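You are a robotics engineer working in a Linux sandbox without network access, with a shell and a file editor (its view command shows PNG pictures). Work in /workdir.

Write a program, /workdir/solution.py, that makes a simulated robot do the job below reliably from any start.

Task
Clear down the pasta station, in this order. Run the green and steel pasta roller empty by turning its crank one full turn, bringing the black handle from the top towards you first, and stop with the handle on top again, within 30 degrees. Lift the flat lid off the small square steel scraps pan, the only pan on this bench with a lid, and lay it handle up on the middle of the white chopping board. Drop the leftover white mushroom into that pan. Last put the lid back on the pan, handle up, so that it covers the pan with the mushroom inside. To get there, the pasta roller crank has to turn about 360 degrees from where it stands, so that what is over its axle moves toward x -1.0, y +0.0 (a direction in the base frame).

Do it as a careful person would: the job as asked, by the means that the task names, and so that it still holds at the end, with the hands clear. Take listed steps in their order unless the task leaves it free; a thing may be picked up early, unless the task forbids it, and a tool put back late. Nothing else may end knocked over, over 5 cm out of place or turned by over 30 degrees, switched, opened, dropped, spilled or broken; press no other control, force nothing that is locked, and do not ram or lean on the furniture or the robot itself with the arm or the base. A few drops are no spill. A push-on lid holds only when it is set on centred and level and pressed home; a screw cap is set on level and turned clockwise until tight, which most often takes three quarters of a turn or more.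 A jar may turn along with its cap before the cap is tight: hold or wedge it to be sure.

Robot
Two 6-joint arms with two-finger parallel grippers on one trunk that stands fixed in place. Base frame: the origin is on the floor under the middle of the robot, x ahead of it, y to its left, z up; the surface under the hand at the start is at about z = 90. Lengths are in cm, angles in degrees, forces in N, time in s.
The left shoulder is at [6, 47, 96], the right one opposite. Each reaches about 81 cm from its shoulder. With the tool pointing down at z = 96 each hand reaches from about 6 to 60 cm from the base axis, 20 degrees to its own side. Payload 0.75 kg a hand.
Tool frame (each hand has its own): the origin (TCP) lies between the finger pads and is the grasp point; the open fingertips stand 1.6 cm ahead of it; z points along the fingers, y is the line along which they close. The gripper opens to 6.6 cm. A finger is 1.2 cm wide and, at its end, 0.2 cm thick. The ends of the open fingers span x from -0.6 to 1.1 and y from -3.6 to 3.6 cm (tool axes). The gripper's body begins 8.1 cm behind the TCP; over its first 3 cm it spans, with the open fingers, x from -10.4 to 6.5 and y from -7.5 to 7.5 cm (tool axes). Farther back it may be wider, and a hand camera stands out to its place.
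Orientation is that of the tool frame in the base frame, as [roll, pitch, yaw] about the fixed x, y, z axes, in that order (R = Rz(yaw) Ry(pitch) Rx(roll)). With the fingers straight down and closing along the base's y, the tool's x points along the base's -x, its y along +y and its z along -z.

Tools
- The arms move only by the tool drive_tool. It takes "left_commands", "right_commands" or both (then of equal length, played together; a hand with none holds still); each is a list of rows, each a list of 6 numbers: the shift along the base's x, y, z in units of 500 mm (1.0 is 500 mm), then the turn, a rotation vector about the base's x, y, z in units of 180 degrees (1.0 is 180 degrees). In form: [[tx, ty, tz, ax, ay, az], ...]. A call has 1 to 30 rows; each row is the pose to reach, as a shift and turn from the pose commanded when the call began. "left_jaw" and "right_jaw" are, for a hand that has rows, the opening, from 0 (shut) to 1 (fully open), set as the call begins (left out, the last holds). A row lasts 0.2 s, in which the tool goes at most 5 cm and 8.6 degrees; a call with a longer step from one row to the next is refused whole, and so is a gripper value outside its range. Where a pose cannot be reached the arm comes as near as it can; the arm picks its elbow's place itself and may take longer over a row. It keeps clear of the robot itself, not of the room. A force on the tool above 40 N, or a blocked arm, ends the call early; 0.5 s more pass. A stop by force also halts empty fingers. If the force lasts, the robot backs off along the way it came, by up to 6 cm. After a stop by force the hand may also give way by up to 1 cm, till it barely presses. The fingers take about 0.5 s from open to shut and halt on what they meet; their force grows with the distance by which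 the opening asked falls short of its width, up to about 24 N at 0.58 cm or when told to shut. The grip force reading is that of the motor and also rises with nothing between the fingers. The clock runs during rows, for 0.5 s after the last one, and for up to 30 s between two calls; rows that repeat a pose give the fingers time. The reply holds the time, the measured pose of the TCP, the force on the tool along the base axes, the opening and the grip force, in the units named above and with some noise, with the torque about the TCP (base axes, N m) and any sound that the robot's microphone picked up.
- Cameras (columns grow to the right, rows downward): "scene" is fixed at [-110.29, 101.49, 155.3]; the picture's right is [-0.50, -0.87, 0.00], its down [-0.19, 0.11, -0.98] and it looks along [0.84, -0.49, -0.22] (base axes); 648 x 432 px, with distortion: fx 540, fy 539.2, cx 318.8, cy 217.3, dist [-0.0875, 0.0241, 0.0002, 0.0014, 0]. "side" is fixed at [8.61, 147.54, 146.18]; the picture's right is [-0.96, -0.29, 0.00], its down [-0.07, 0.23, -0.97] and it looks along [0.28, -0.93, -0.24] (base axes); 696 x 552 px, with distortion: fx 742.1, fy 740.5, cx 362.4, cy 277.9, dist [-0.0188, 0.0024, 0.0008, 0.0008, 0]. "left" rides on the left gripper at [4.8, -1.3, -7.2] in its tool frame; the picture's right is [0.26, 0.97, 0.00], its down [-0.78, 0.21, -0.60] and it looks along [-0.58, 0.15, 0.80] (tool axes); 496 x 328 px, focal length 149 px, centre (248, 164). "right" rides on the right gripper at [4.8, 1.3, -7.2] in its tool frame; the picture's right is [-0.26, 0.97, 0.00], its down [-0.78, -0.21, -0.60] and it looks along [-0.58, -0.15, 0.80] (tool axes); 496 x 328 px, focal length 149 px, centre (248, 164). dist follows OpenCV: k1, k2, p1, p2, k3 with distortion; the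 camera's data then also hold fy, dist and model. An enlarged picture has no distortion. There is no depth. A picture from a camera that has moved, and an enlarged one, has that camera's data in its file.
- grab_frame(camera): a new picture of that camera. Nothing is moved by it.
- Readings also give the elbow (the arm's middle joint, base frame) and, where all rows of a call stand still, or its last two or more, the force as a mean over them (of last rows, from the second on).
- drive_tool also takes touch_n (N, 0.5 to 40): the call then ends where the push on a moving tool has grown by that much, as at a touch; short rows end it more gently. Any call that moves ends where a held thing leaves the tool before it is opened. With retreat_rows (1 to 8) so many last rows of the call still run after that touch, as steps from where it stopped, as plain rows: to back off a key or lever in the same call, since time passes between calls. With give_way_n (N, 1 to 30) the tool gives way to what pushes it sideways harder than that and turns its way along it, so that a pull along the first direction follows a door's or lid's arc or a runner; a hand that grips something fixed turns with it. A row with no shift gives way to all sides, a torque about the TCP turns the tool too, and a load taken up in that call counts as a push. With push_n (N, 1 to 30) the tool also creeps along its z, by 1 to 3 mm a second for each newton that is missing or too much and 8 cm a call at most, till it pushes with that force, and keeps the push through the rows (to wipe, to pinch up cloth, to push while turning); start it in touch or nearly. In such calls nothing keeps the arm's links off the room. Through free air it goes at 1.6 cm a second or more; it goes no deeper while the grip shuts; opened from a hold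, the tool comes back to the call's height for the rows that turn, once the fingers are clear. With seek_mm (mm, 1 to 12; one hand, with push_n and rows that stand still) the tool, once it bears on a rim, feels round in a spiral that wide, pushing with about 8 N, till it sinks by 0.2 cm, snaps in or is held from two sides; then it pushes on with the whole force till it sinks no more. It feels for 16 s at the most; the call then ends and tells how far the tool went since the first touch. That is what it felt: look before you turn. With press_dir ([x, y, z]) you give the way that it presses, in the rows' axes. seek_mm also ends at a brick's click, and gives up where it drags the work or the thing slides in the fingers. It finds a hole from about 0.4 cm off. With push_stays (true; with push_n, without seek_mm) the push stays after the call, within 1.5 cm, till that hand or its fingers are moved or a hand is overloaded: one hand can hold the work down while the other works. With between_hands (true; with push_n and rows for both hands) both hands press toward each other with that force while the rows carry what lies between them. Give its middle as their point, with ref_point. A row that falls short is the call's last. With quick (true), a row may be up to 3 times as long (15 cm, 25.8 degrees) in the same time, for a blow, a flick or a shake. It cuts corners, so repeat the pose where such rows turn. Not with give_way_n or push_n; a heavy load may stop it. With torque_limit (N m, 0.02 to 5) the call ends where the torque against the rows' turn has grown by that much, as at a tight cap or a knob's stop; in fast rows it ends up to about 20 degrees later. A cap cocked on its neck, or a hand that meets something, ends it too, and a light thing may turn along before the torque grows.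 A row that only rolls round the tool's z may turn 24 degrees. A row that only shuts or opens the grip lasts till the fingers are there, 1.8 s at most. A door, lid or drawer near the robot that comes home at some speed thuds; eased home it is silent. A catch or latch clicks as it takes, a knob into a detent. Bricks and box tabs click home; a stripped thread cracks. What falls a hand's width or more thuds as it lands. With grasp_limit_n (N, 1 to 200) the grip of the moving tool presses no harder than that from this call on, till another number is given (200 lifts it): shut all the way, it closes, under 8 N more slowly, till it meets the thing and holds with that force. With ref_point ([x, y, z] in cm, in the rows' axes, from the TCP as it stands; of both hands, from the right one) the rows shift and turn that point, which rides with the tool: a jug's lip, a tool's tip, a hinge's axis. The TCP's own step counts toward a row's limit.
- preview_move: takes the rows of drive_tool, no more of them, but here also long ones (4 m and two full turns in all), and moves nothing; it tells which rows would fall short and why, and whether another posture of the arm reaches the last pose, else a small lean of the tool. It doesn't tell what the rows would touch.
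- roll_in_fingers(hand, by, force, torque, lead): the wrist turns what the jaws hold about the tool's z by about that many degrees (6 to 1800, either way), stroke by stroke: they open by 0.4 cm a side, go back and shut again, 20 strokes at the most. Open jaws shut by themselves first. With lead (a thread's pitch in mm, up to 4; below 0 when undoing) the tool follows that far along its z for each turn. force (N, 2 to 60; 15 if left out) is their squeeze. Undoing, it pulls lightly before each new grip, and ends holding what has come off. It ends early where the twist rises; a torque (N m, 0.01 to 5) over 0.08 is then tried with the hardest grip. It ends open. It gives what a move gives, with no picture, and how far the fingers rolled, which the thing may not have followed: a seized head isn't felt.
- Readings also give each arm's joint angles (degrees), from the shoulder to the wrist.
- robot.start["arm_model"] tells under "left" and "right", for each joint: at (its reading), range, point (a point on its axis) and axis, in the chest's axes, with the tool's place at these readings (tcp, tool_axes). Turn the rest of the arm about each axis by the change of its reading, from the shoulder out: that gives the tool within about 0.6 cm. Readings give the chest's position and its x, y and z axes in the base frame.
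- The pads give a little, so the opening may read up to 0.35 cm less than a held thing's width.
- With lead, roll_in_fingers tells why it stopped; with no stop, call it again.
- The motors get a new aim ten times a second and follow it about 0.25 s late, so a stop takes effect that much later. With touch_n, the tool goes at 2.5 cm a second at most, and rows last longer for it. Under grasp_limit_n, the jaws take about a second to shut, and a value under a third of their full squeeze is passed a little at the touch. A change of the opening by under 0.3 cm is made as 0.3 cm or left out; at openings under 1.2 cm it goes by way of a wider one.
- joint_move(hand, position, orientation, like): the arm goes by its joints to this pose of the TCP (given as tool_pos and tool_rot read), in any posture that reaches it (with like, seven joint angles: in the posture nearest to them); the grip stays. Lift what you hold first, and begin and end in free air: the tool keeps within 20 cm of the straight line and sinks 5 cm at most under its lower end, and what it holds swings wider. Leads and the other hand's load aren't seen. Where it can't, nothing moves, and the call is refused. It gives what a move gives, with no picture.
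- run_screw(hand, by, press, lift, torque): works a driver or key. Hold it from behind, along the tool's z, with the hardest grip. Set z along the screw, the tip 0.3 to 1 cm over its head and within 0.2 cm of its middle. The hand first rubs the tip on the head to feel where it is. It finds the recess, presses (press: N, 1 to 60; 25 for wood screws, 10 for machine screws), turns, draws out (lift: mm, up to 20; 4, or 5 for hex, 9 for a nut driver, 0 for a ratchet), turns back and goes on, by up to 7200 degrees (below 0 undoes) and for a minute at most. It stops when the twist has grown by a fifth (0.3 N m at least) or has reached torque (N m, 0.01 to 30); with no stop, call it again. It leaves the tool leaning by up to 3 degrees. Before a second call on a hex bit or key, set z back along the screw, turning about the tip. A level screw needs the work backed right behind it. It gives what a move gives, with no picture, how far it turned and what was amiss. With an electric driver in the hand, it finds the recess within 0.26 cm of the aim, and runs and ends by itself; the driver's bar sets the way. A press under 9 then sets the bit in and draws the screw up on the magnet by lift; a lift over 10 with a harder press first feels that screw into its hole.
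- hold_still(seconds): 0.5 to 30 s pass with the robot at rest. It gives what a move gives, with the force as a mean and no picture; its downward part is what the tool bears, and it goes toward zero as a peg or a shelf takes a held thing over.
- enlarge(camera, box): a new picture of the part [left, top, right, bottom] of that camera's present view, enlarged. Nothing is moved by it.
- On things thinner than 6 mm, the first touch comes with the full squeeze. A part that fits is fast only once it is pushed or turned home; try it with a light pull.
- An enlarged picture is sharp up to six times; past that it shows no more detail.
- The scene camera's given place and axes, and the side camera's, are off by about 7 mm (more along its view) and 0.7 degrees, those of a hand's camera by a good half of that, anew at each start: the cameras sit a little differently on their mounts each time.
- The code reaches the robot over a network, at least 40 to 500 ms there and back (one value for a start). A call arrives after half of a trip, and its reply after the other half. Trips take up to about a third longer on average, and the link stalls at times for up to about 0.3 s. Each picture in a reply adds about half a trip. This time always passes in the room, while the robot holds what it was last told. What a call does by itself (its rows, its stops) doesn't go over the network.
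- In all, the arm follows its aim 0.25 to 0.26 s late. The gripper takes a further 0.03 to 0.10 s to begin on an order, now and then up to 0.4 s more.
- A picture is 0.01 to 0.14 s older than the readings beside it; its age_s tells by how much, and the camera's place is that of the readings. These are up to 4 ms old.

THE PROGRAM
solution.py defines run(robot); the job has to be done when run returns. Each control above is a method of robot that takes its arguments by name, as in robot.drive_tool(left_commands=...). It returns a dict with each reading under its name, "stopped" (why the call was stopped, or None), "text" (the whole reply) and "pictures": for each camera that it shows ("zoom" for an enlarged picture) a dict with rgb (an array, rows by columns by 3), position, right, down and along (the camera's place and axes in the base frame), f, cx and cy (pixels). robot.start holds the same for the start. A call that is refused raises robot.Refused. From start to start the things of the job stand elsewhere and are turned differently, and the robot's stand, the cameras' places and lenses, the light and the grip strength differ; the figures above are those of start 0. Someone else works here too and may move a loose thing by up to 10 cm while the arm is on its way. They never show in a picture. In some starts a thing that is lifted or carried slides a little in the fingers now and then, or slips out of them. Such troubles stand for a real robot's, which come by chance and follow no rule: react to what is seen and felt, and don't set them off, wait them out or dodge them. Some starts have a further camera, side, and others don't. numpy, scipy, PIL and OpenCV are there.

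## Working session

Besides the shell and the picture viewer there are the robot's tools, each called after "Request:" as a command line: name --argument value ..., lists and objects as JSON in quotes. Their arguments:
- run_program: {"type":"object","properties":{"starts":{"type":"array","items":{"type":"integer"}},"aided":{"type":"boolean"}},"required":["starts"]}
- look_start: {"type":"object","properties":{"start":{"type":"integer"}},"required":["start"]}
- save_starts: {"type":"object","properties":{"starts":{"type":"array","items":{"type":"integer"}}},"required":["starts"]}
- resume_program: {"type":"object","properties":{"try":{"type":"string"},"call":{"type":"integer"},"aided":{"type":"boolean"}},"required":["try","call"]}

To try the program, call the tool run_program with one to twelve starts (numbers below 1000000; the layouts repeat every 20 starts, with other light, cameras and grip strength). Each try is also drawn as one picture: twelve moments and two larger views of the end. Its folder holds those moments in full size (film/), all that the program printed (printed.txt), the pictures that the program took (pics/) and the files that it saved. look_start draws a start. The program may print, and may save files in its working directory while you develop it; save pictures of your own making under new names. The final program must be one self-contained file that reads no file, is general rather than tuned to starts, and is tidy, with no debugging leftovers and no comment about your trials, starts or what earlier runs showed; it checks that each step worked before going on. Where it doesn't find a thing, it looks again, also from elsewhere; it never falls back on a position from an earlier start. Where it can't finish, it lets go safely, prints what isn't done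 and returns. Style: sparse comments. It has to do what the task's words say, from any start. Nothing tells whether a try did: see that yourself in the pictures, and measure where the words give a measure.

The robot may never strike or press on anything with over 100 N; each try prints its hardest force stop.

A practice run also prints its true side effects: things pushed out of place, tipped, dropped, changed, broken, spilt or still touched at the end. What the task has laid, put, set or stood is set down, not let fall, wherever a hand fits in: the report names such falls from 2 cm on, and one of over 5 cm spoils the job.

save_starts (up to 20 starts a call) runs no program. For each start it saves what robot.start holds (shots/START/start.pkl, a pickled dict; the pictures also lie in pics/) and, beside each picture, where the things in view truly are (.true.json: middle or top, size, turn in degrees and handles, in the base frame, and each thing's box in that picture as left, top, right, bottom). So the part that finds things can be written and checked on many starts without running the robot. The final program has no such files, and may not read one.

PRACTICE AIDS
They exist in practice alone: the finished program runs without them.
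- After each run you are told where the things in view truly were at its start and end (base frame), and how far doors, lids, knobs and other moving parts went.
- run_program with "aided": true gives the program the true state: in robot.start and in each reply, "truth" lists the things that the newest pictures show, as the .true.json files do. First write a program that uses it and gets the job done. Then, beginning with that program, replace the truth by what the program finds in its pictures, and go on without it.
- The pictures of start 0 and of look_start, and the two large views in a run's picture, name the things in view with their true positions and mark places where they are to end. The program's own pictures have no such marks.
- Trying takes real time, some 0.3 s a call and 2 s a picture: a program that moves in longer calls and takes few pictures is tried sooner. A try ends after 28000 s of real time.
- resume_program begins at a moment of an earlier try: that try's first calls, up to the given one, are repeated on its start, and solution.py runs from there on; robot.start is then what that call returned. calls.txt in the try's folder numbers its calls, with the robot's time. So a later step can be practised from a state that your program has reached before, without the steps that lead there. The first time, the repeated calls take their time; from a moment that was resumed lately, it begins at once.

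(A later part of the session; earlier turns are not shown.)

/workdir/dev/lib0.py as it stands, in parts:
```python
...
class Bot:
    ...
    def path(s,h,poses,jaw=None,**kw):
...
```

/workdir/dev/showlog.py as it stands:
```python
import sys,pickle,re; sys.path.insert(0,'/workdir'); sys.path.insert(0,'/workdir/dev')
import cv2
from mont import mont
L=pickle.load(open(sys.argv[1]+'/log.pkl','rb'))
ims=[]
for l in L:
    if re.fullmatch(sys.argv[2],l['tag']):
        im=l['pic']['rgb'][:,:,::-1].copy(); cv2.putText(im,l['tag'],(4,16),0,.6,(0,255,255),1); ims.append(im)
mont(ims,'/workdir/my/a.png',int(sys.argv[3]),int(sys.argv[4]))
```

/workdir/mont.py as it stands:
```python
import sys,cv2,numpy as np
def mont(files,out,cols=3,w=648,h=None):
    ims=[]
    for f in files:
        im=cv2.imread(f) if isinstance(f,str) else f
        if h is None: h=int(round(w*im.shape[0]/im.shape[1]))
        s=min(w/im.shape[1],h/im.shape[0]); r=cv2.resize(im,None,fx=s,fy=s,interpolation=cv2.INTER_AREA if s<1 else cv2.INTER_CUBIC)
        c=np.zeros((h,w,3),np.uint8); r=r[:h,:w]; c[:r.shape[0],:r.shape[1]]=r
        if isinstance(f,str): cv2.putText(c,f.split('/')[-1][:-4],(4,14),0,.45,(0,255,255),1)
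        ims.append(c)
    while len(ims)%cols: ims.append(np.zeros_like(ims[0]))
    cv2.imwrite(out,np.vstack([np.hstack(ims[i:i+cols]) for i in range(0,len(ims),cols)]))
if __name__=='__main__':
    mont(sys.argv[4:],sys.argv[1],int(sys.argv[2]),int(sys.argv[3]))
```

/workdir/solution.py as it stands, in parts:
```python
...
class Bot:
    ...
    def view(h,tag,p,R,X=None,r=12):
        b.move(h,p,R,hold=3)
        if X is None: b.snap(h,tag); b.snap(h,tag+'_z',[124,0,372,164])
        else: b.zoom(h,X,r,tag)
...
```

View /workdir/my/a.png

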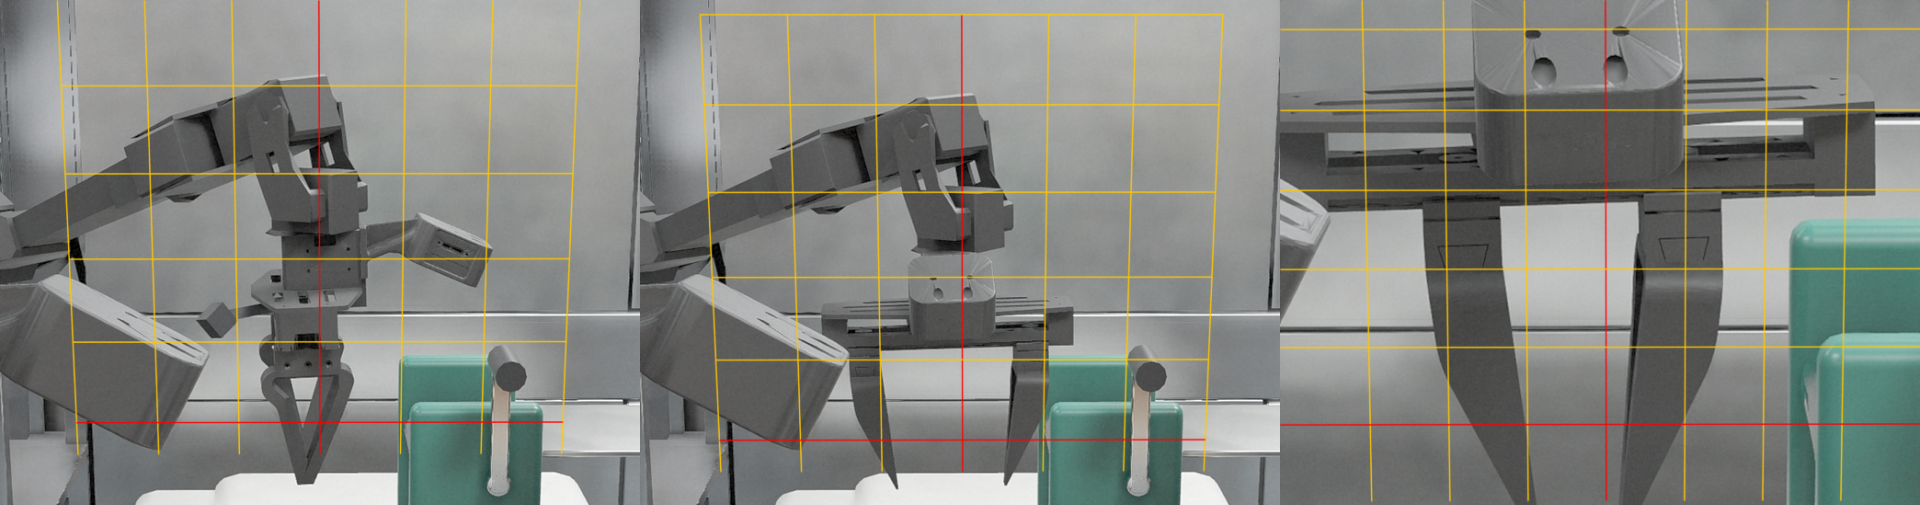

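Request:
run_program --starts '[13,1,18,4,10,17,14,7]' --aided true

```text
start 13: the program ran to its end; ended at 39 s after 43 calls; force stops 0; side effects: none; picture: runs/006_start13/film.png
truly, at the start (base frame, cm): pasta roller crank middle [58.5, 46.9, 108.9], turned to 0.0 degrees (shut 0.0, open 360.0); sixth-size lid middle [48.0, 19.0, 98.1], turned 0.0 degrees; white prep board middle [46.0, -10.0, 90.6], turned 90.0 degrees; mushroom middle [41.5, 36.7, 91.5], turned -103.0 degrees; sixth-size pan middle [48.0, 19.0, 93.2], turned 0.0 degrees; ramekin of garlic oil middle [37.0, -58.0, 92.0], turned 0.0 degrees; pizza base middle [44.0, -40.0, 90.3], turned 0.0 degrees; measuring jug middle [43.0, -70.0, 97.2], turned 90.0 degrees; front pasta roll middle [54.3, 62.0, 101.5], turned to 0.0 degrees (shut 0.0, open 360.0); washed lettuce heart middle [67.3, -45.1, 92.4], turned 15.0 degrees; back pasta roll middle [58.5, 62.0, 101.5], turned to 0.0 degrees (shut 0.0, open 360.0); third-size pan middle [67.0, -45.0, 93.2], turned 90.0 degrees; washed lettuce heart middle [66.9, -54.1, 92.4], turned 0.0 degrees
truly, at the end (base frame, cm): pasta roller crank middle [58.5, 46.9, 108.9], turned to 0.0 degrees (shut 0.0, open 360.0); sixth-size lid middle [48.0, 19.0, 98.1], turned 0.0 degrees; white prep board middle [46.0, -10.0, 90.6], turned 90.0 degrees; mushroom middle [41.5, 36.7, 91.5], turned -103.0 degrees; sixth-size pan middle [48.0, 19.0, 93.2], turned 0.0 degrees; egg middle [64.2, -11.0, 93.9], turned 40.0 degrees; egg tray middle [67.0, -11.0, 91.4], turned 0.0 degrees; pizza base middle [44.0, -40.0, 90.3], turned 0.0 degrees; egg middle [69.8, -16.5, 93.9], turned 0.0 degrees; egg middle [69.7, -5.5, 93.8], turned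 79.0 degrees; front pasta roll middle [54.3, 62.0, 101.5], turned to 0.0 degrees (shut 0.0, open 360.0); washed lettuce heart middle [67.2, -36.0, 92.4], turned 30.0 degrees; back pasta roll middle [58.5, 62.0, 101.5], turned to 0.0 degrees (shut 0.0, open 360.0)
truly, parts that move: pasta roller crank turns from 0 (shut) to 360 (open) degrees: 0 at the start, 0 to 0 on the way, 0 at the end; front pasta roll turns from 0 (shut) to 360 (open) degrees: 0 at the start, 0 to 0 on the way, 0 at the end; back pasta roll turns from 0 (shut) to 360 (open) degrees: 0 at the start, 0 to 0 on the way, 0 at the end; stand mixer speed dial turns from 0 (shut) to 120 (open) degrees: 0 at the start, 0 to 0 on the way, 0 at the end; stand mixer head turns from 0 (shut) to 50 (open) degrees: 0 at the start, 0 to 0 on the way, 0 at the end; stand mixer beater turns from 0 (shut) to 180 (open) degrees: 0 at the start, 0 to 0 on the way, 0 at the end

start 1: the program ran to its end; ended at 46 s after 43 calls; force stops 0; side effects: none; picture: runs/006_start1/film.png
truly, at the start (base frame, cm): pasta roller crank middle [58.5, 31.9, 108.9], turned to 0.0 degrees (shut 0.0, open 360.0); sixth-size lid middle [48.0, 4.0, 98.1], turned 0.0 degrees; white prep board middle [46.0, -25.0, 90.6], turned 90.0 degrees; mushroom middle [33.3, 22.3, 91.5], turned 82.0 degrees; sixth-size pan middle [48.0, 4.0, 93.2], turned 0.0 degrees; pizza base middle [44.0, -55.0, 90.3], turned 0.0 degrees; ramekin of garlic oil middle [37.0, -73.0, 92.0], turned 0.0 degrees; front pasta roll middle [54.3, 47.0, 101.5], turned to 0.0 degrees (shut 0.0, open 360.0); washed lettuce heart middle [67.2, -51.0, 92.4], turned 30.0 degrees
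truly, at the end (base frame, cm): pasta roller crank middle [58.5, 31.9, 108.9], turned to 0.0 degrees (shut 0.0, open 360.0); sixth-size lid middle [48.0, 4.0, 98.1], turned 0.0 degrees; white prep board middle [46.0, -25.0, 90.6], turned 90.0 degrees; mushroom middle [33.3, 22.3, 91.5], turned 82.0 degrees; sixth-size pan middle [48.0, 4.0, 93.2], turned 0.0 degrees; egg middle [64.2, -26.0, 93.9], turned 40.0 degrees; front pasta roll middle [54.3, 47.0, 101.5], turned to 0.0 degrees (shut 0.0, open 360.0); egg tray middle [67.0, -26.0, 91.4], turned 0.0 degrees; pizza base middle [44.0, -55.0, 90.3], turned 0.0 degrees; egg middle [69.7, -20.5, 93.8], turned 79.0 degrees; egg middle [69.8, -31.5, 93.9], turned 0.0 degrees; back pasta roll middle [58.5, 47.0, 101.5], turned to 0.0 degrees (shut 0.0, open 360.0); washed lettuce heart middle [67.2, -51.0, 92.4], turned 30.0 degrees
truly, parts that move: pasta roller crank turns from 0 (shut) to 360 (open) degrees: 0 at the start, 0 to 0 on the way, 0 at the end; front pasta roll turns from 0 (shut) to 360 (open) degrees: 0 at the start, 0 to 0 on the way, 0 at the end; back pasta roll turns from 0 (shut) to 360 (open) degrees: 0 at the start, 0 to 0 on the way, 0 at the end; stand mixer speed dial turns from 0 (shut) to 120 (open) degrees: 0 at the start, 0 to 0 on the way, 0 at the end; stand mixer head turns from 0 (shut) to 50 (open) degrees: 0 at the start, 0 to 0 on the way, 0 at the end; stand mixer beater turns from 0 (shut) to 180 (open) degrees: 0 at the start, 0 to 0 on the way, 0 at the end

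start 18: the program ran to its end; ended at 40 s after 43 calls; force stops 0; side effects: none; picture: runs/006_start18/film.png
truly, at the start (base frame, cm): pasta roller crank middle [63.5, 41.9, 108.9], turned to 0.0 degrees (shut 0.0, open 360.0); sixth-size lid middle [53.0, 14.0, 98.1], turned 0.0 degrees; white prep board middle [51.0, -15.0, 90.6], turned 90.0 degrees; mushroom middle [44.7, 39.7, 91.5], turned 83.0 degrees; sixth-size pan middle [53.0, 14.0, 93.2], turned 0.0 degrees; ramekin of garlic oil middle [42.0, -63.0, 92.0], turned 0.0 degrees; pizza base middle [49.0, -45.0, 90.3], turned 0.0 degrees; measuring jug middle [48.0, -75.0, 97.2], turned 90.0 degrees
truly, at the end (base frame, cm): pasta roller crank middle [63.5, 41.9, 108.9], turned to 0.0 degrees (shut 0.0, open 360.0); sixth-size lid middle [53.0, 14.0, 98.1], turned 0.0 degrees; white prep board middle [51.0, -15.0, 90.6], turned 90.0 degrees; mushroom middle [44.7, 39.7, 91.5], turned 83.0 degrees; sixth-size pan middle [53.0, 14.0, 93.2], turned 0.0 degrees; egg middle [69.2, -16.0, 93.9], turned 40.0 degrees; egg tray middle [72.0, -16.0, 91.4], turned 0.0 degrees; egg middle [74.7, -10.5, 93.8], turned 79.0 degrees; pizza base middle [49.0, -45.0, 90.3], turned 0.0 degrees; egg middle [74.8, -21.5, 93.9], turned 0.0 degrees; front pasta roll middle [59.3, 57.0, 101.5], turned to 0.0 degrees (shut 0.0, open 360.0); washed lettuce heart middle [72.2, -41.0, 92.4], turned 30.0 degrees; back pasta roll middle [63.5, 57.0, 101.5], turned to 0.0 degrees (shut 0.0, open 360.0)
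truly, parts that move: pasta roller crank turns from 0 (shut) to 360 (open) degrees: 0 at the start, 0 to 0 on the way, 0 at the end; front pasta roll turns from 0 (shut) to 360 (open) degrees: 0 at the start, 0 to 0 on the way, 0 at the end; back pasta roll turns from 0 (shut) to 360 (open) degrees: 0 at the start, 0 to 0 on the way, 0 at the end; stand mixer speed dial turns from 0 (shut) to 120 (open) degrees: 0 at the start, 0 to 0 on the way, 0 at the end; stand mixer head turns from 0 (shut) to 50 (open) degrees: 0 at the start, 0 to 0 on the way, 0 at the end; stand mixer beater turns from 0 (shut) to 180 (open) degrees: 0 at the start, 0 to 0 on the way, 0 at the end

start 4: the program ran to its end; ended at 45 s after 43 calls; force stops 0; side effects: none; picture: runs/006_start4/film.png
truly, at the start (base frame, cm): pasta roller crank middle [68.5, 46.9, 108.9], turned to 0.0 degrees (shut 0.0, open 360.0); sixth-size lid middle [58.0, 19.0, 98.1], turned 0.0 degrees; white prep board middle [56.0, -10.0, 90.6], turned 90.0 degrees; mushroom middle [55.2, 41.4, 91.5], turned 96.0 degrees; sixth-size pan middle [58.0, 19.0, 93.2], turned 0.0 degrees; ramekin of garlic oil middle [47.0, -58.0, 92.0], turned 0.0 degrees; pizza base middle [54.0, -40.0, 90.3], turned 0.0 degrees; measuring jug middle [53.0, -70.0, 97.2], turned 90.0 degrees
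truly, at the end (base frame, cm): pasta roller crank middle [68.5, 46.9, 108.9], turned to 0.0 degrees (shut 0.0, open 360.0); sixth-size lid middle [58.0, 19.0, 98.1], turned 0.0 degrees; white prep board middle [56.0, -10.0, 90.6], turned 90.0 degrees; mushroom middle [55.2, 41.4, 91.5], turned 96.0 degrees; sixth-size pan middle [58.0, 19.0, 93.2], turned 0.0 degrees; egg middle [74.2, -11.0, 93.9], turned 40.0 degrees; egg tray middle [77.0, -11.0, 91.4], turned 0.0 degrees; pizza base middle [54.0, -40.0, 90.3], turned 0.0 degrees; egg middle [79.8, -16.5, 93.9], turned 0.0 degrees; egg middle [79.7, -5.5, 93.8], turned 79.0 degrees; washed lettuce heart middle [77.2, -36.0, 92.4], turned 30.0 degrees
truly, parts that move: pasta roller crank turns from 0 (shut) to 360 (open) degrees: 0 at the start, 0 to 0 on the way, 0 at the end; front pasta roll turns from 0 (shut) to 360 (open) degrees: 0 at the start, 0 to 0 on the way, 0 at the end; stand mixer speed dial turns from 0 (shut) to 120 (open) degrees: 0 at the start, 0 to 0 on the way, 0 at the end; back pasta roll turns from 0 (shut) to 360 (open) degrees: 0 at the start, 0 to 0 on the way, 0 at the end; stand mixer head turns from 0 (shut) to 50 (open) degrees: 0 at the start, 0 to 0 on the way, 0 at the end; stand mixer beater turns from 0 (shut) to 180 (open) degrees: 0 at the start, 0 to 0 on the way, 0 at the end

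start 10: the program ran to its end; ended at 47 s after 43 calls; force stops 0; side effects: none; picture: runs/006_start10/film.png
truly, at the start (base frame, cm): pasta roller crank middle [58.5, 36.9, 108.9], turned to 0.0 degrees (shut 0.0, open 360.0); sixth-size lid middle [48.0, 9.0, 98.1], turned 0.0 degrees; white prep board middle [46.0, -20.0, 90.6], turned 90.0 degrees; mushroom middle [52.0, 29.5, 91.5], turned -35.0 degrees; sixth-size pan middle [48.0, 9.0, 93.2], turned 0.0 degrees; pizza base middle [44.0, -50.0, 90.3], turned 0.0 degrees; ramekin of garlic oil middle [37.0, -68.0, 92.0], turned 0.0 degrees; measuring jug middle [43.0, -80.0, 97.2], turned 90.0 degrees; front pasta roll middle [54.3, 52.0, 101.5], turned to 0.0 degrees (shut 0.0, open 360.0); washed lettuce heart middle [67.2, -46.0, 92.4], turned 30.0 degrees; washed lettuce heart middle [67.3, -55.1, 92.4], turned 15.0 degrees; third-size pan middle [67.0, -55.0, 93.2], turned 90.0 degrees
truly, at the end (base frame, cm): pasta roller crank middle [58.5, 36.9, 108.9], turned to 0.0 degrees (shut 0.0, open 360.0); sixth-size lid middle [48.0, 9.0, 98.1], turned 0.0 degrees; white prep board middle [46.0, -20.0, 90.6], turned 90.0 degrees; mushroom middle [52.0, 29.5, 91.5], turned -35.0 degrees; sixth-size pan middle [48.0, 9.0, 93.2], turned 0.0 degrees; egg middle [64.2, -21.0, 93.9], turned 40.0 degrees; egg tray middle [67.0, -21.0, 91.4], turned 0.0 degrees; pizza base middle [44.0, -50.0, 90.3], turned 0.0 degrees; front pasta roll middle [54.3, 52.0, 101.5], turned to 0.0 degrees (shut 0.0, open 360.0); egg middle [69.7, -15.5, 93.8], turned 79.0 degrees; egg middle [69.8, -26.5, 93.9], turned 0.0 degrees; back pasta roll middle [58.5, 52.0, 101.5], turned to 0.0 degrees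 (shut 0.0, open 360.0); washed lettuce heart middle [67.2, -46.0, 92.4], turned 30.0 degrees
truly, parts that move: pasta roller crank turns from 0 (shut) to 360 (open) degrees: 0 at the start, 0 to 0 on the way, 0 at the end; front pasta roll turns from 0 (shut) to 360 (open) degrees: 0 at the start, 0 to 0 on the way, 0 at the end; back pasta roll turns from 0 (shut) to 360 (open) degrees: 0 at the start, 0 to 0 on the way, 0 at the end; stand mixer speed dial turns from 0 (shut) to 120 (open) degrees: 0 at the start, 0 to 0 on the way, 0 at the end; stand mixer head turns from 0 (shut) to 50 (open) degrees: 0 at the start, 0 to 0 on the way, 0 at the end; stand mixer beater turns from 0 (shut) to 180 (open) degrees: 0 at the start, 0 to 0 on the way, 0 at the end

start 17: the program ran to its end; ended at 55 s after 43 calls; force stops 0; side effects: none; picture: runs/006_start17/film.png
truly, at the start (base frame, cm): pasta roller crank middle [58.5, 41.9, 108.9], turned to 0.0 degrees (shut 0.0, open 360.0); sixth-size lid middle [48.0, 14.0, 98.1], turned 0.0 degrees; white prep board middle [46.0, -15.0, 90.6], turned 90.0 degrees; mushroom middle [30.7, 29.6, 91.5], turned -117.0 degrees; sixth-size pan middle [48.0, 14.0, 93.2], turned 0.0 degrees; pizza base middle [44.0, -45.0, 90.3], turned 0.0 degrees; ramekin of garlic oil middle [37.0, -63.0, 92.0], turned 0.0 degrees; measuring jug middle [43.0, -75.0, 97.2], turned 90.0 degrees; front pasta roll middle [54.3, 57.0, 101.5], turned to 0.0 degrees (shut 0.0, open 360.0); washed lettuce heart middle [67.3, -50.1, 92.4], turned 15.0 degrees; third-size pan middle [67.0, -50.0, 93.2], turned 90.0 degrees; back pasta roll middle [58.5, 57.0, 101.5], turned to 0.0 degrees (shut 0.0, open 360.0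); washed lettuce heart middle [67.2, -41.0, 92.4], turned 30.0 degrees
truly, at the end (base frame, cm): pasta roller crank middle [58.5, 41.9, 108.9], turned to 0.0 degrees (shut 0.0, open 360.0); sixth-size lid middle [48.0, 14.0, 98.1], turned 0.0 degrees; white prep board middle [46.0, -15.0, 90.6], turned 90.0 degrees; mushroom middle [30.7, 29.6, 91.5], turned -117.0 degrees; sixth-size pan middle [48.0, 14.0, 93.2], turned 0.0 degrees; egg middle [64.2, -16.0, 93.9], turned 40.0 degrees; egg tray middle [67.0, -16.0, 91.4], turned 0.0 degrees; pizza base middle [44.0, -45.0, 90.3], turned 0.0 degrees; egg middle [69.7, -10.5, 93.8], turned 79.0 degrees; egg middle [69.8, -21.5, 93.9], turned 0.0 degrees; front pasta roll middle [54.3, 57.0, 101.5], turned to 0.0 degrees (shut 0.0, open 360.0); back pasta roll middle [58.5, 57.0, 101.5], turned to 0.0 degrees (shut 0.0, open 360.0); washed lettuce heart middle [67.2, -41.0, 92.4], turned 30.0 degrees
truly, parts that move: pasta roller crank turns from 0 (shut) to 360 (open) degrees: 0 at the start, 0 to 0 on the way, 0 at the end; front pasta roll turns from 0 (shut) to 360 (open) degrees: 0 at the start, 0 to 0 on the way, 0 at the end; back pasta roll turns from 0 (shut) to 360 (open) degrees: 0 at the start, 0 to 0 on the way, 0 at the end; stand mixer speed dial turns from 0 (shut) to 120 (open) degrees: 0 at the start, 0 to 0 on the way, 0 at the end; stand mixer head turns from 0 (shut) to 50 (open) degrees: 0 at the start, 0 to 0 on the way, 0 at the end; stand mixer beater turns from 0 (shut) to 180 (open) degrees: 0 at the start, 0 to 0 on the way, 0 at the end

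start 14: the program ran to its end; ended at 38 s after 43 calls; force stops 0; side effects: none; picture: runs/006_start14/film.png
truly, at the start (base frame, cm): pasta roller crank middle [58.5, 31.9, 108.9], turned to 0.0 degrees (shut 0.0, open 360.0); sixth-size lid middle [48.0, 4.0, 98.1], turned 0.0 degrees; white prep board middle [46.0, -25.0, 90.6], turned 90.0 degrees; mushroom middle [50.8, 20.2, 91.5], turned 48.0 degrees; sixth-size pan middle [48.0, 4.0, 93.2], turned 0.0 degrees; front pasta roll middle [54.3, 47.0, 101.5], turned to 0.0 degrees (shut 0.0, open 360.0); pizza base middle [44.0, -55.0, 90.3], turned 0.0 degrees; back pasta roll middle [58.5, 47.0, 101.5], turned to 0.0 degrees (shut 0.0, open 360.0); ramekin of garlic oil middle [37.0, -73.0, 92.0], turned 0.0 degrees; washed lettuce heart middle [67.2, -51.0, 92.4], turned 30.0 degrees; measuring jug middle [43.0, -85.0, 97.2], turned 90.0 degrees
truly, at the end (base frame, cm): pasta roller crank middle [58.5, 31.9, 108.9], turned to 0.0 degrees (shut 0.0, open 360.0); sixth-size lid middle [48.0, 4.0, 98.1], turned 0.0 degrees; white prep board middle [46.0, -25.0, 90.6], turned 90.0 degrees; mushroom middle [50.8, 20.2, 91.5], turned 48.0 degrees; sixth-size pan middle [48.0, 4.0, 93.2], turned 0.0 degrees; egg middle [64.2, -26.0, 93.9], turned 40.0 degrees; front pasta roll middle [54.3, 47.0, 101.5], turned to 0.0 degrees (shut 0.0, open 360.0); egg tray middle [67.0, -26.0, 91.4], turned 0.0 degrees; egg middle [69.7, -20.5, 93.8], turned 79.0 degrees; egg middle [69.8, -31.5, 93.9], turned 0.0 degrees; back pasta roll middle [58.5, 47.0, 101.5], turned to 0.0 degrees (shut 0.0, open 360.0); pizza base middle [44.0, -55.0, 90.3], turned 0.0 degrees; washed lettuce heart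 middle [67.2, -51.0, 92.4], turned 30.0 degrees
truly, parts that move: pasta roller crank turns from 0 (shut) to 360 (open) degrees: 0 at the start, 0 to 0 on the way, 0 at the end; front pasta roll turns from 0 (shut) to 360 (open) degrees: 0 at the start, 0 to 0 on the way, 0 at the end; back pasta roll turns from 0 (shut) to 360 (open) degrees: 0 at the start, 0 to 0 on the way, 0 at the end; stand mixer speed dial turns from 0 (shut) to 120 (open) degrees: 0 at the start, 0 to 0 on the way, 0 at the end; stand mixer head turns from 0 (shut) to 50 (open) degrees: 0 at the start, 0 to 0 on the way, 0 at the end; stand mixer beater turns from 0 (shut) to 180 (open) degrees: 0 at the start, 0 to 0 on the way, 0 at the end

start 7: the program ran to its end; ended at 47 s after 43 calls; force stops 0; side effects: none; picture: runs/006_start7/film.png
truly, at the start (base frame, cm): pasta roller crank middle [58.5, 36.9, 108.9], turned to 0.0 degrees (shut 0.0, open 360.0); sixth-size lid middle [48.0, 9.0, 98.1], turned 0.0 degrees; white prep board middle [46.0, -20.0, 90.6], turned 90.0 degrees; mushroom middle [55.0, 23.6, 91.5], turned -91.0 degrees; sixth-size pan middle [48.0, 9.0, 93.2], turned 0.0 degrees; pizza base middle [44.0, -50.0, 90.3], turned 0.0 degrees; ramekin of garlic oil middle [37.0, -68.0, 92.0], turned 0.0 degrees; front pasta roll middle [54.3, 52.0, 101.5], turned to 0.0 degrees (shut 0.0, open 360.0); measuring jug middle [43.0, -80.0, 97.2], turned 90.0 degrees; back pasta roll middle [58.5, 52.0, 101.5], turned to 0.0 degrees (shut 0.0, open 360.0); washed lettuce heart middle [67.2, -46.0, 92.4], turned 30.0 degrees; washed lettuce heart middle [67.3, -55.1, 92.4], turned 15.0 degrees; third-size pan middle [67.0, -55.0, 93.2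], turned 90.0 degrees
truly, at the end (base frame, cm): pasta roller crank middle [58.5, 36.9, 108.9], turned to 0.0 degrees (shut 0.0, open 360.0); sixth-size lid middle [48.0, 9.0, 98.1], turned 0.0 degrees; white prep board middle [46.0, -20.0, 90.6], turned 90.0 degrees; mushroom middle [55.0, 23.6, 91.5], turned -91.0 degrees; sixth-size pan middle [48.0, 9.0, 93.2], turned 0.0 degrees; egg middle [64.2, -21.0, 93.9], turned 40.0 degrees; egg tray middle [67.0, -21.0, 91.4], turned 0.0 degrees; pizza base middle [44.0, -50.0, 90.3], turned 0.0 degrees; front pasta roll middle [54.3, 52.0, 101.5], turned to 0.0 degrees (shut 0.0, open 360.0); egg middle [69.7, -15.5, 93.8], turned 79.0 degrees; egg middle [69.8, -26.5, 93.9], turned 0.0 degrees; back pasta roll middle [58.5, 52.0, 101.5], turned to 0.0 degrees (shut 0.0, open 360.0)
truly, parts that move: pasta roller crank turns from 0 (shut) to 360 (open) degrees: 0 at the start, 0 to 0 on the way, 0 at the end; front pasta roll turns from 0 (shut) to 360 (open) degrees: 0 at the start, 0 to 0 on the way, 0 at the end; back pasta roll turns from 0 (shut) to 360 (open) degrees: 0 at the start, 0 to 0 on the way, 0 at the end; stand mixer speed dial turns from 0 (shut) to 120 (open) degrees: 0 at the start, 0 to 0 on the way, 0 at the end; stand mixer head turns from 0 (shut) to 50 (open) degrees: 0 at the start, 0 to 0 on the way, 0 at the end; stand mixer beater turns from 0 (shut) to 180 (open) degrees: 0 at the start, 0 to 0 on the way, 0 at the end
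```

```bash
cd /workdir; python3 dev/showlog.py runs/006_start18 'v1|v1_z|v2_z|v3_z|c16|c6|l20|l12|l5|m22|v4|v5_z' 4 496
```

```text
(no output)
```

View /workdir/my/a.png

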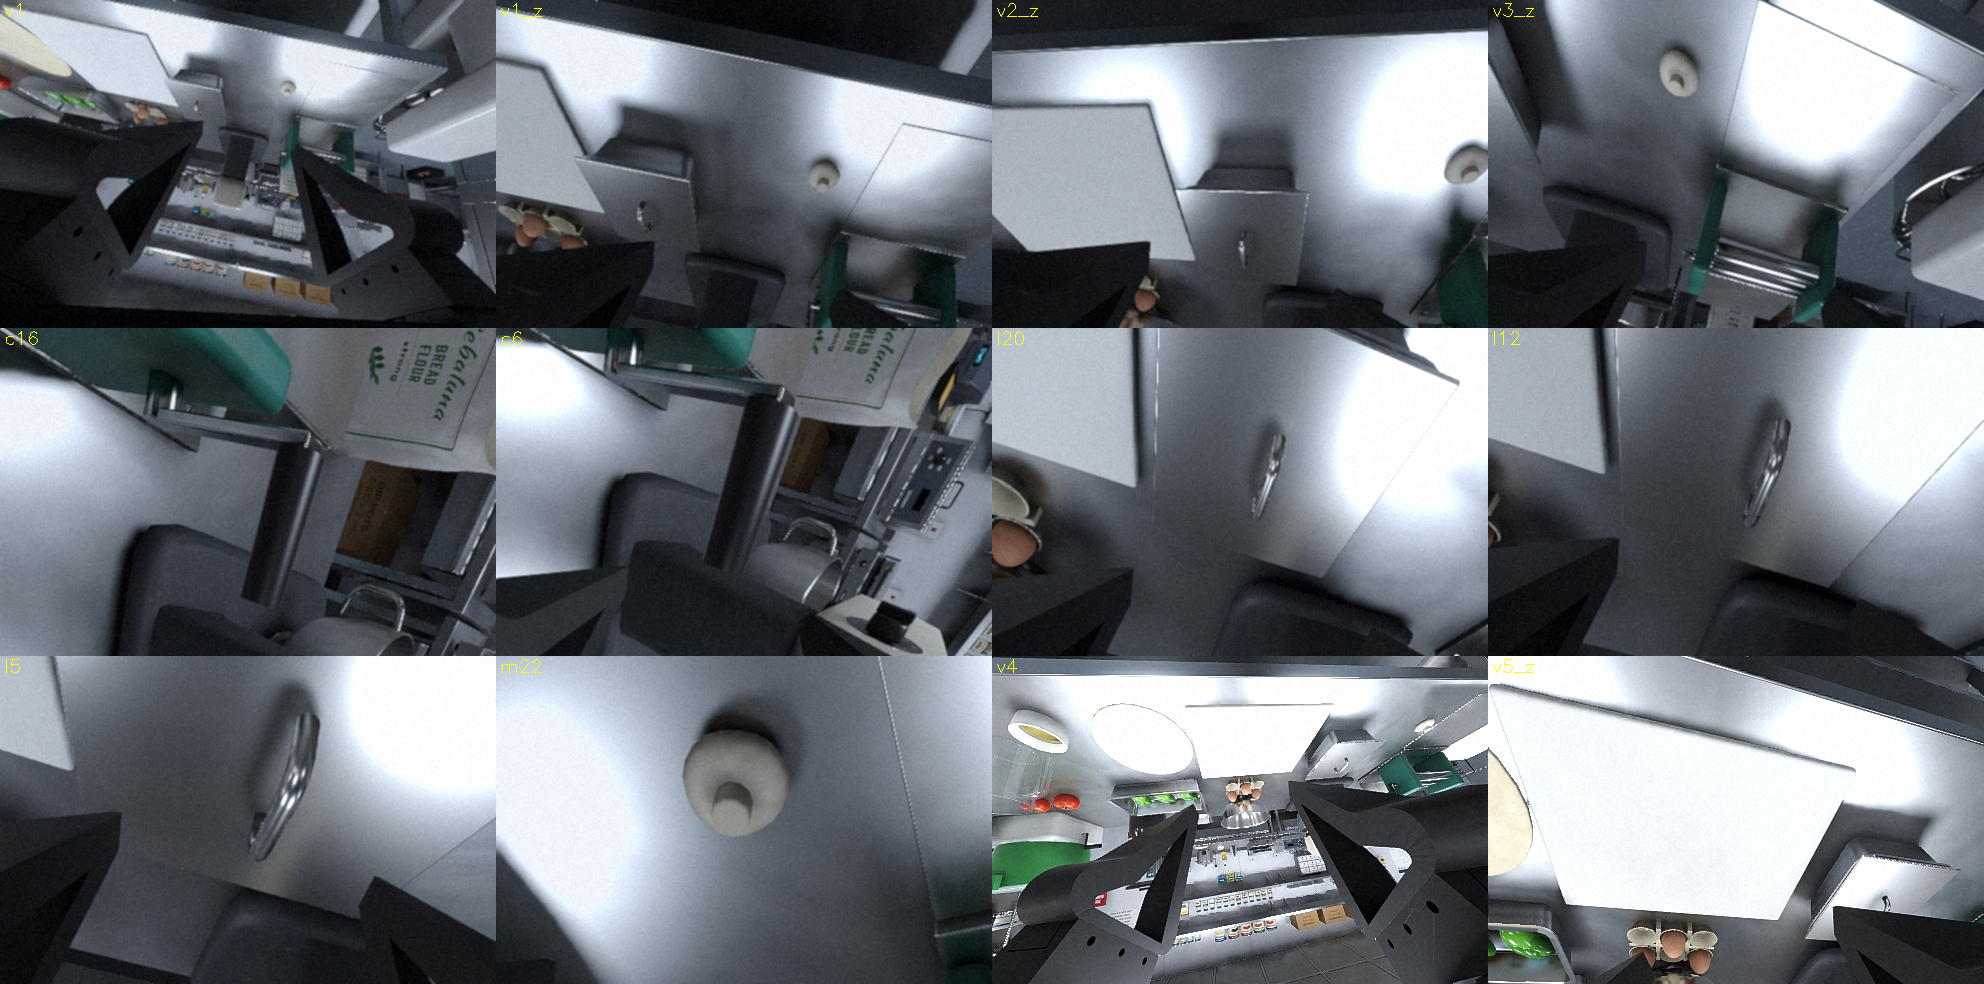

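```bash
cd /workdir
cat > dev/p1.py <<'E'
import cv2
import numpy as np
from scipy.spatial.transform import Rotation

BENCH = 90.0
UP = np.array([0.0, 0.0, 1.0])
HAND_CAMERA = {"left": np.array([4.8, -1.3, -7.2]), "right": np.array([4.8, 1.3, -7.2])}
BINS = 12


def turn(axis, degrees):
    return Rotation.from_euler(axis, degrees, degrees=True).as_matrix()


def unit(v):
    return v / (np.linalg.norm(v, axis=-1, keepdims=True) + 1e-9)


def finger_mask(rays, origin, width):
    """Which rays (tool axes) from the hand's camera meet a finger."""
    hit = np.zeros(rays.shape[:-1], bool)
    for reach in np.arange(1.0, 12.0, 0.25):
        x, y, z = np.moveaxis(origin + reach * rays, -1, 0)
        half = np.interp(z, [-3.6, 2.0], [3.3, 0.8])
        thick = np.interp(z, [-3.6, 2.0], [2.9, 0.6])
        side = np.abs(y) - width / 2
        hit |= (z < 2.0) & (np.abs(x - 0.1) < half) & (side > -0.35) & (side < thick)
    return hit


class View:
    """A picture with its camera; `axes` holds right, down and along as columns."""

    def __init__(self, picture):
        self.rgb = picture["rgb"]
        self.f, self.centre = picture["f"], np.array([picture["cx"], picture["cy"]]) - 0.5
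        self.position = np.array(picture["position"], float)
        self.axes = np.column_stack([picture[k] for k in ("right", "down", "along")])
        self.size = np.array(self.rgb.shape[1::-1])
        if "dist" in picture:
            lens = np.array([[self.f, 0, self.centre[0]], [0, self.f, self.centre[1]], [0, 0, 1]])
            self.rgb = cv2.undistort(self.rgb, lens, np.array(picture["dist"], float))
        self.clear = np.ones(self.rgb.shape[:2], np.float32)
        self.cache = {}

    def hide_fingers(self, origin, tool_axes, width):
        grid = np.stack(np.meshgrid(*(np.arange(1.5, n, 4) for n in self.size)), -1)
        hit = finger_mask(self.rays(grid) @ tool_axes, origin, width)
        self.clear = cv2.resize(1 - hit.astype(np.float32), tuple(self.size))

    def rays(self, pixels):
        xy = (np.asarray(pixels, float) - self.centre) / self.f
        return unit(np.concatenate([xy, np.ones_like(xy[..., :1])], -1) @ self.axes.T)

    def project(self, points):
        local = (points - self.position) @ self.axes
        pixels = self.centre + self.f * local[..., :2] / np.maximum(local[..., 2:], 1e-3)
        return np.clip(pixels, -9999, 9999)

    def lines(self):
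        """The straight edges: their planes' normals, their middles' rays and their angles' spreads."""
        gray = (255 * (self.rgb.mean(2) / 255) ** 0.7).astype(np.uint8)
        gray = cv2.resize(gray, None, fx=2, fy=2, interpolation=cv2.INTER_CUBIC)
        found = cv2.createLineSegmentDetector(scale=0.6, quant=1.0).detect(gray)[0]
        ends = np.zeros((0, 2, 2)) if found is None else found.reshape(-1, 2, 2) / 2 - 0.25
        length = np.linalg.norm(ends[:, 0] - ends[:, 1], axis=1)
        u, v = np.clip(ends.mean(1), 0, self.size - 1).astype(int).T
        keep = (length > 12) & (self.clear[v, u] > 0.5)
        a, b = self.rays(ends[keep, 0]), self.rays(ends[keep, 1])
        return unit(np.cross(a, b)), unit(a + b), 0.004 + 0.45 / length[keep]


def misfit(lines, directions):
    normal, middle, _ = lines
    return normal @ directions / np.sqrt(1.02 - (middle @ directions) ** 2)


def line_support(lines, directions, slack):
    spread = lines[2]
    off = np.abs(misfit(lines, directions)).min(-1) / np.hypot(spread, slack)
    return (np.exp(-0.5 * off ** 2) / spread).sum(-1)


def room_axes(view):
    yaws = np.arange(-45, 45, 0.1)
    frames = turn("z", yaws[:, None])
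    return frames[np.argmax(line_support(view.lines(), frames, 0.008))]


def true_up(view, room):
    """The turn that brings the picture's straight edges in line with the room."""
    lines = view.lines()
    steps = np.radians(np.arange(-9, 9.1, 1.5))
    tries = np.stack(np.meshgrid(steps, steps, steps), -1).reshape(-1, 3)
    support = line_support(lines, Rotation.from_rotvec(tries).as_matrix() @ room, 0.015)
    guess = tries[np.argmax(support * (1 - 4 * (tries ** 2).sum(1)))]
    normal, middle, spread = lines
    for slack in np.geomspace(0.015, 0.002, 10):
        directions = Rotation.from_rotvec(guess).as_matrix() @ room
        offs = misfit(lines, directions)
        nearest = np.abs(offs).argmin(1)
        off, along = offs[np.arange(len(offs)), nearest], directions.T[nearest]
        slope = np.cross(along, normal) / np.sqrt(1.02 - (middle * along).sum(1) ** 2)[:, None]
        weight = np.exp(-0.25 * off ** 2 / (spread ** 2 + slack ** 2)) / spread ** 2
        firmness = slope.T @ (weight[:, None] * slope) + np.eye(3) / 0.05 ** 2
        guess = guess - np.linalg.solve(firmness, slope.T @ (weight * off) + guess / 0.05 ** 2)
    return Rotation.from_rotvec(-guess).as_matrix(), np.degrees(np.linalg.eigvalsh(firmness)[0] ** -0.5)
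E
cat > dev/data.py <<'E'
import pickle,sys,glob,numpy as np
sys.path.insert(0,'/workdir'); sys.path.insert(0,'/workdir/dev')
from scipy.spatial.transform import Rotation
STARTS=[13,1,18,4,10,17,14,7]
def load(s): return {l['tag']:l for l in pickle.load(open(f'/workdir/runs/006_start{s}/log.pkl','rb'))}
def toolpose(l):
    h=l['cam']; r=l['read']; return np.array(r[h+'_tool_pos']),Rotation.from_euler('xyz',r[h+'_tool_rot'],degrees=True).as_matrix(),r[h+'_width']
E
cat > dev/t1.py <<'E'
from data import *; from p1 import *; from mont import mont
import time
print([round(float(np.degrees(np.arctan2(*room_axes(View(pickle.load(open(f'shots/{s}/start.pkl','rb'))['pictures']['scene']))[1::-1,0]))),1) for s in range(20)])
ims=[]
for s in STARTS[:5]:
    D=load(s); print('start',s)
    for tag,l in D.items():
        if l['cam'] in('left','right') and l['pic']['f']<150 and (tag[0]=='v' or tag.endswith('full')):
            t=time.time(); v=View(l['pic']); p,R,w=toolpose(l); v.hide_fingers(HAND_CAMERA[l['cam']],R,w)
            Q,sd=true_up(v,np.eye(3)); e=np.degrees(Rotation.from_matrix(Q).as_rotvec())
            if s in(13,1,4): print(f'  {tag:9s}',np.round(e,1),'tool',np.round(R.T@e,1),round(sd,2))
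            if tag in('v1','v5') and s in (13,1): ims.append((v.rgb[:,:,::-1]*(0.6+0.4*v.clear[...,None])+(1-v.clear[...,None])*[0,0,60]).astype(np.uint8))
mont(ims,'my/a.png',4,496)
E
python3 dev/t1.py
```

```text
[0.3, -0.9, -0.2, 0.0, -0.2, 0.2, 0.3, 0.2, -0.4, 0.0, 0.1, -0.3, 0.9, -0.7, -0.5, -0.3, -0.3, 0.2, 0.0, 0.2]
start 13
  v1        [ 0.4 -4.6  1.2] tool [-1.7 -4.4 -0.3] 0.24
  v2        [ 1.1 -3.9  1.3] tool [-2.7 -3.3 -0.2] 0.32
  v3        [ 2.8 -1.3  1.8] tool [-3.3 -1.3  0.1] 0.26
  c16_full  [ 2.2 -3.1 -0.5] tool [-3.4  1.1  1.4] 0.26
  c6_full   [ 2.5 -2.2 -1.1] tool [-2.6  0.8  2.2] 0.21
  l20_full  [ 1.1 -3.4  0.2] tool [-1.1 -3.4  0.3] 0.23
  l12_full  [ 1.9 -3.6 -0.4] tool [-1.4 -3.6  1.3] 0.31
  l5_full   [ 1.7 -3.1 -1.2] tool [-0.8 -3.1  1.9] 0.19
  m22_full  [3.2 0.3 0.8] tool [-2.4  2.3  0.2] 0.39
  v4        [0.6 4.4 1.1] tool [-2.1  4.1  0. ] 0.33
  v5        [1.5 3.7 1.5] tool [-3.3  2.7 -0.2] 0.2
  b14_full  [ 0.9  4.9 -1.6] tool [0.2 4.9 1.8] 0.28
start 1
  v1        [ 1.7 -0.4 -0.3] tool [-1.2 -0.2  1.2] 0.24
  v2        [ 1.4 -0.2 -0.2] tool [-1.1  0.3  0.7] 0.24
  v3        [ 1.2  0.4 -0.8] tool [-0.5  0.3  1.3] 0.25
  c16_full  [ 1.2 -0.1 -0.7] tool [-0.4  0.3  1.3] 0.26
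  c6_full   [ 1.3  0.4 -0.7] tool [0.1 0.3 1.5] 0.2
  l20_full  [ 1.1  0.2 -0.4] tool [-0.7  0.3  0.9] 0.23
  l12_full  [ 1.  -0.1 -0.3] tool [-0.7 -0.   0.7] 0.3
  l5_full   [ 1.5 -0.5 -0.8] tool [-1.  -0.4  1.4] 0.26
  m22_full  [ 1.2 -0.4 -0.8] tool [-0.6  0.5  1.3] 0.3
  v4        [ 4.8  3.4 -3.8] tool [-2.3  2.1  6.3] 0.26
  v5        [ 4.4  3.1 -4.2] tool [-3.   0.9  6.1] 0.2
  b14_full  [ 5.8  1.6 -5.6] tool [-1.6  1.7  7.8] 0.25
start 18
start 4
  v1        [ 2.3 -4.8 -3.2] tool [-0.8 -4.4  4.3] 0.23
  v2        [ 2.  -4.4 -3.3] tool [-1.7 -3.6  4.3] 0.28
  v3        [ 4.7 -2.1 -2.2] tool [-2.6 -2.2  4.5] 0.21
  c16_full  [ 5.3 -2.1 -3.4] tool [-3.1  0.9  5.8] 0.27
  c6_full   [ 5.4 -1.5 -3.8] tool [-2.6  0.7  6.2] 0.17
  l20_full  [ 3.3 -3.6 -3.7] tool [-1.1 -3.7  4.7] 0.21
  l12_full  [ 3.3 -2.8 -4.1] tool [-0.9 -2.8  5.2] 0.28
  l5_full   [ 3.8 -3.7 -4.7] tool [-1.  -3.8  5.9] 0.27
  m22_full  [ 4.2 -2.  -3.2] tool [-2.8  1.1  4.8] 0.29
  v4        [-1.8  3.4 -0.8] tool [1.2 3.8 0.2] 0.38
  v5        [-1.9  3.2 -0.4] tool [0.4 3.7 0.2] 0.26
  b14_full  [-1.2  3.2 -1.9] tool [2.  3.2 0.8] 0.26
start 10
```

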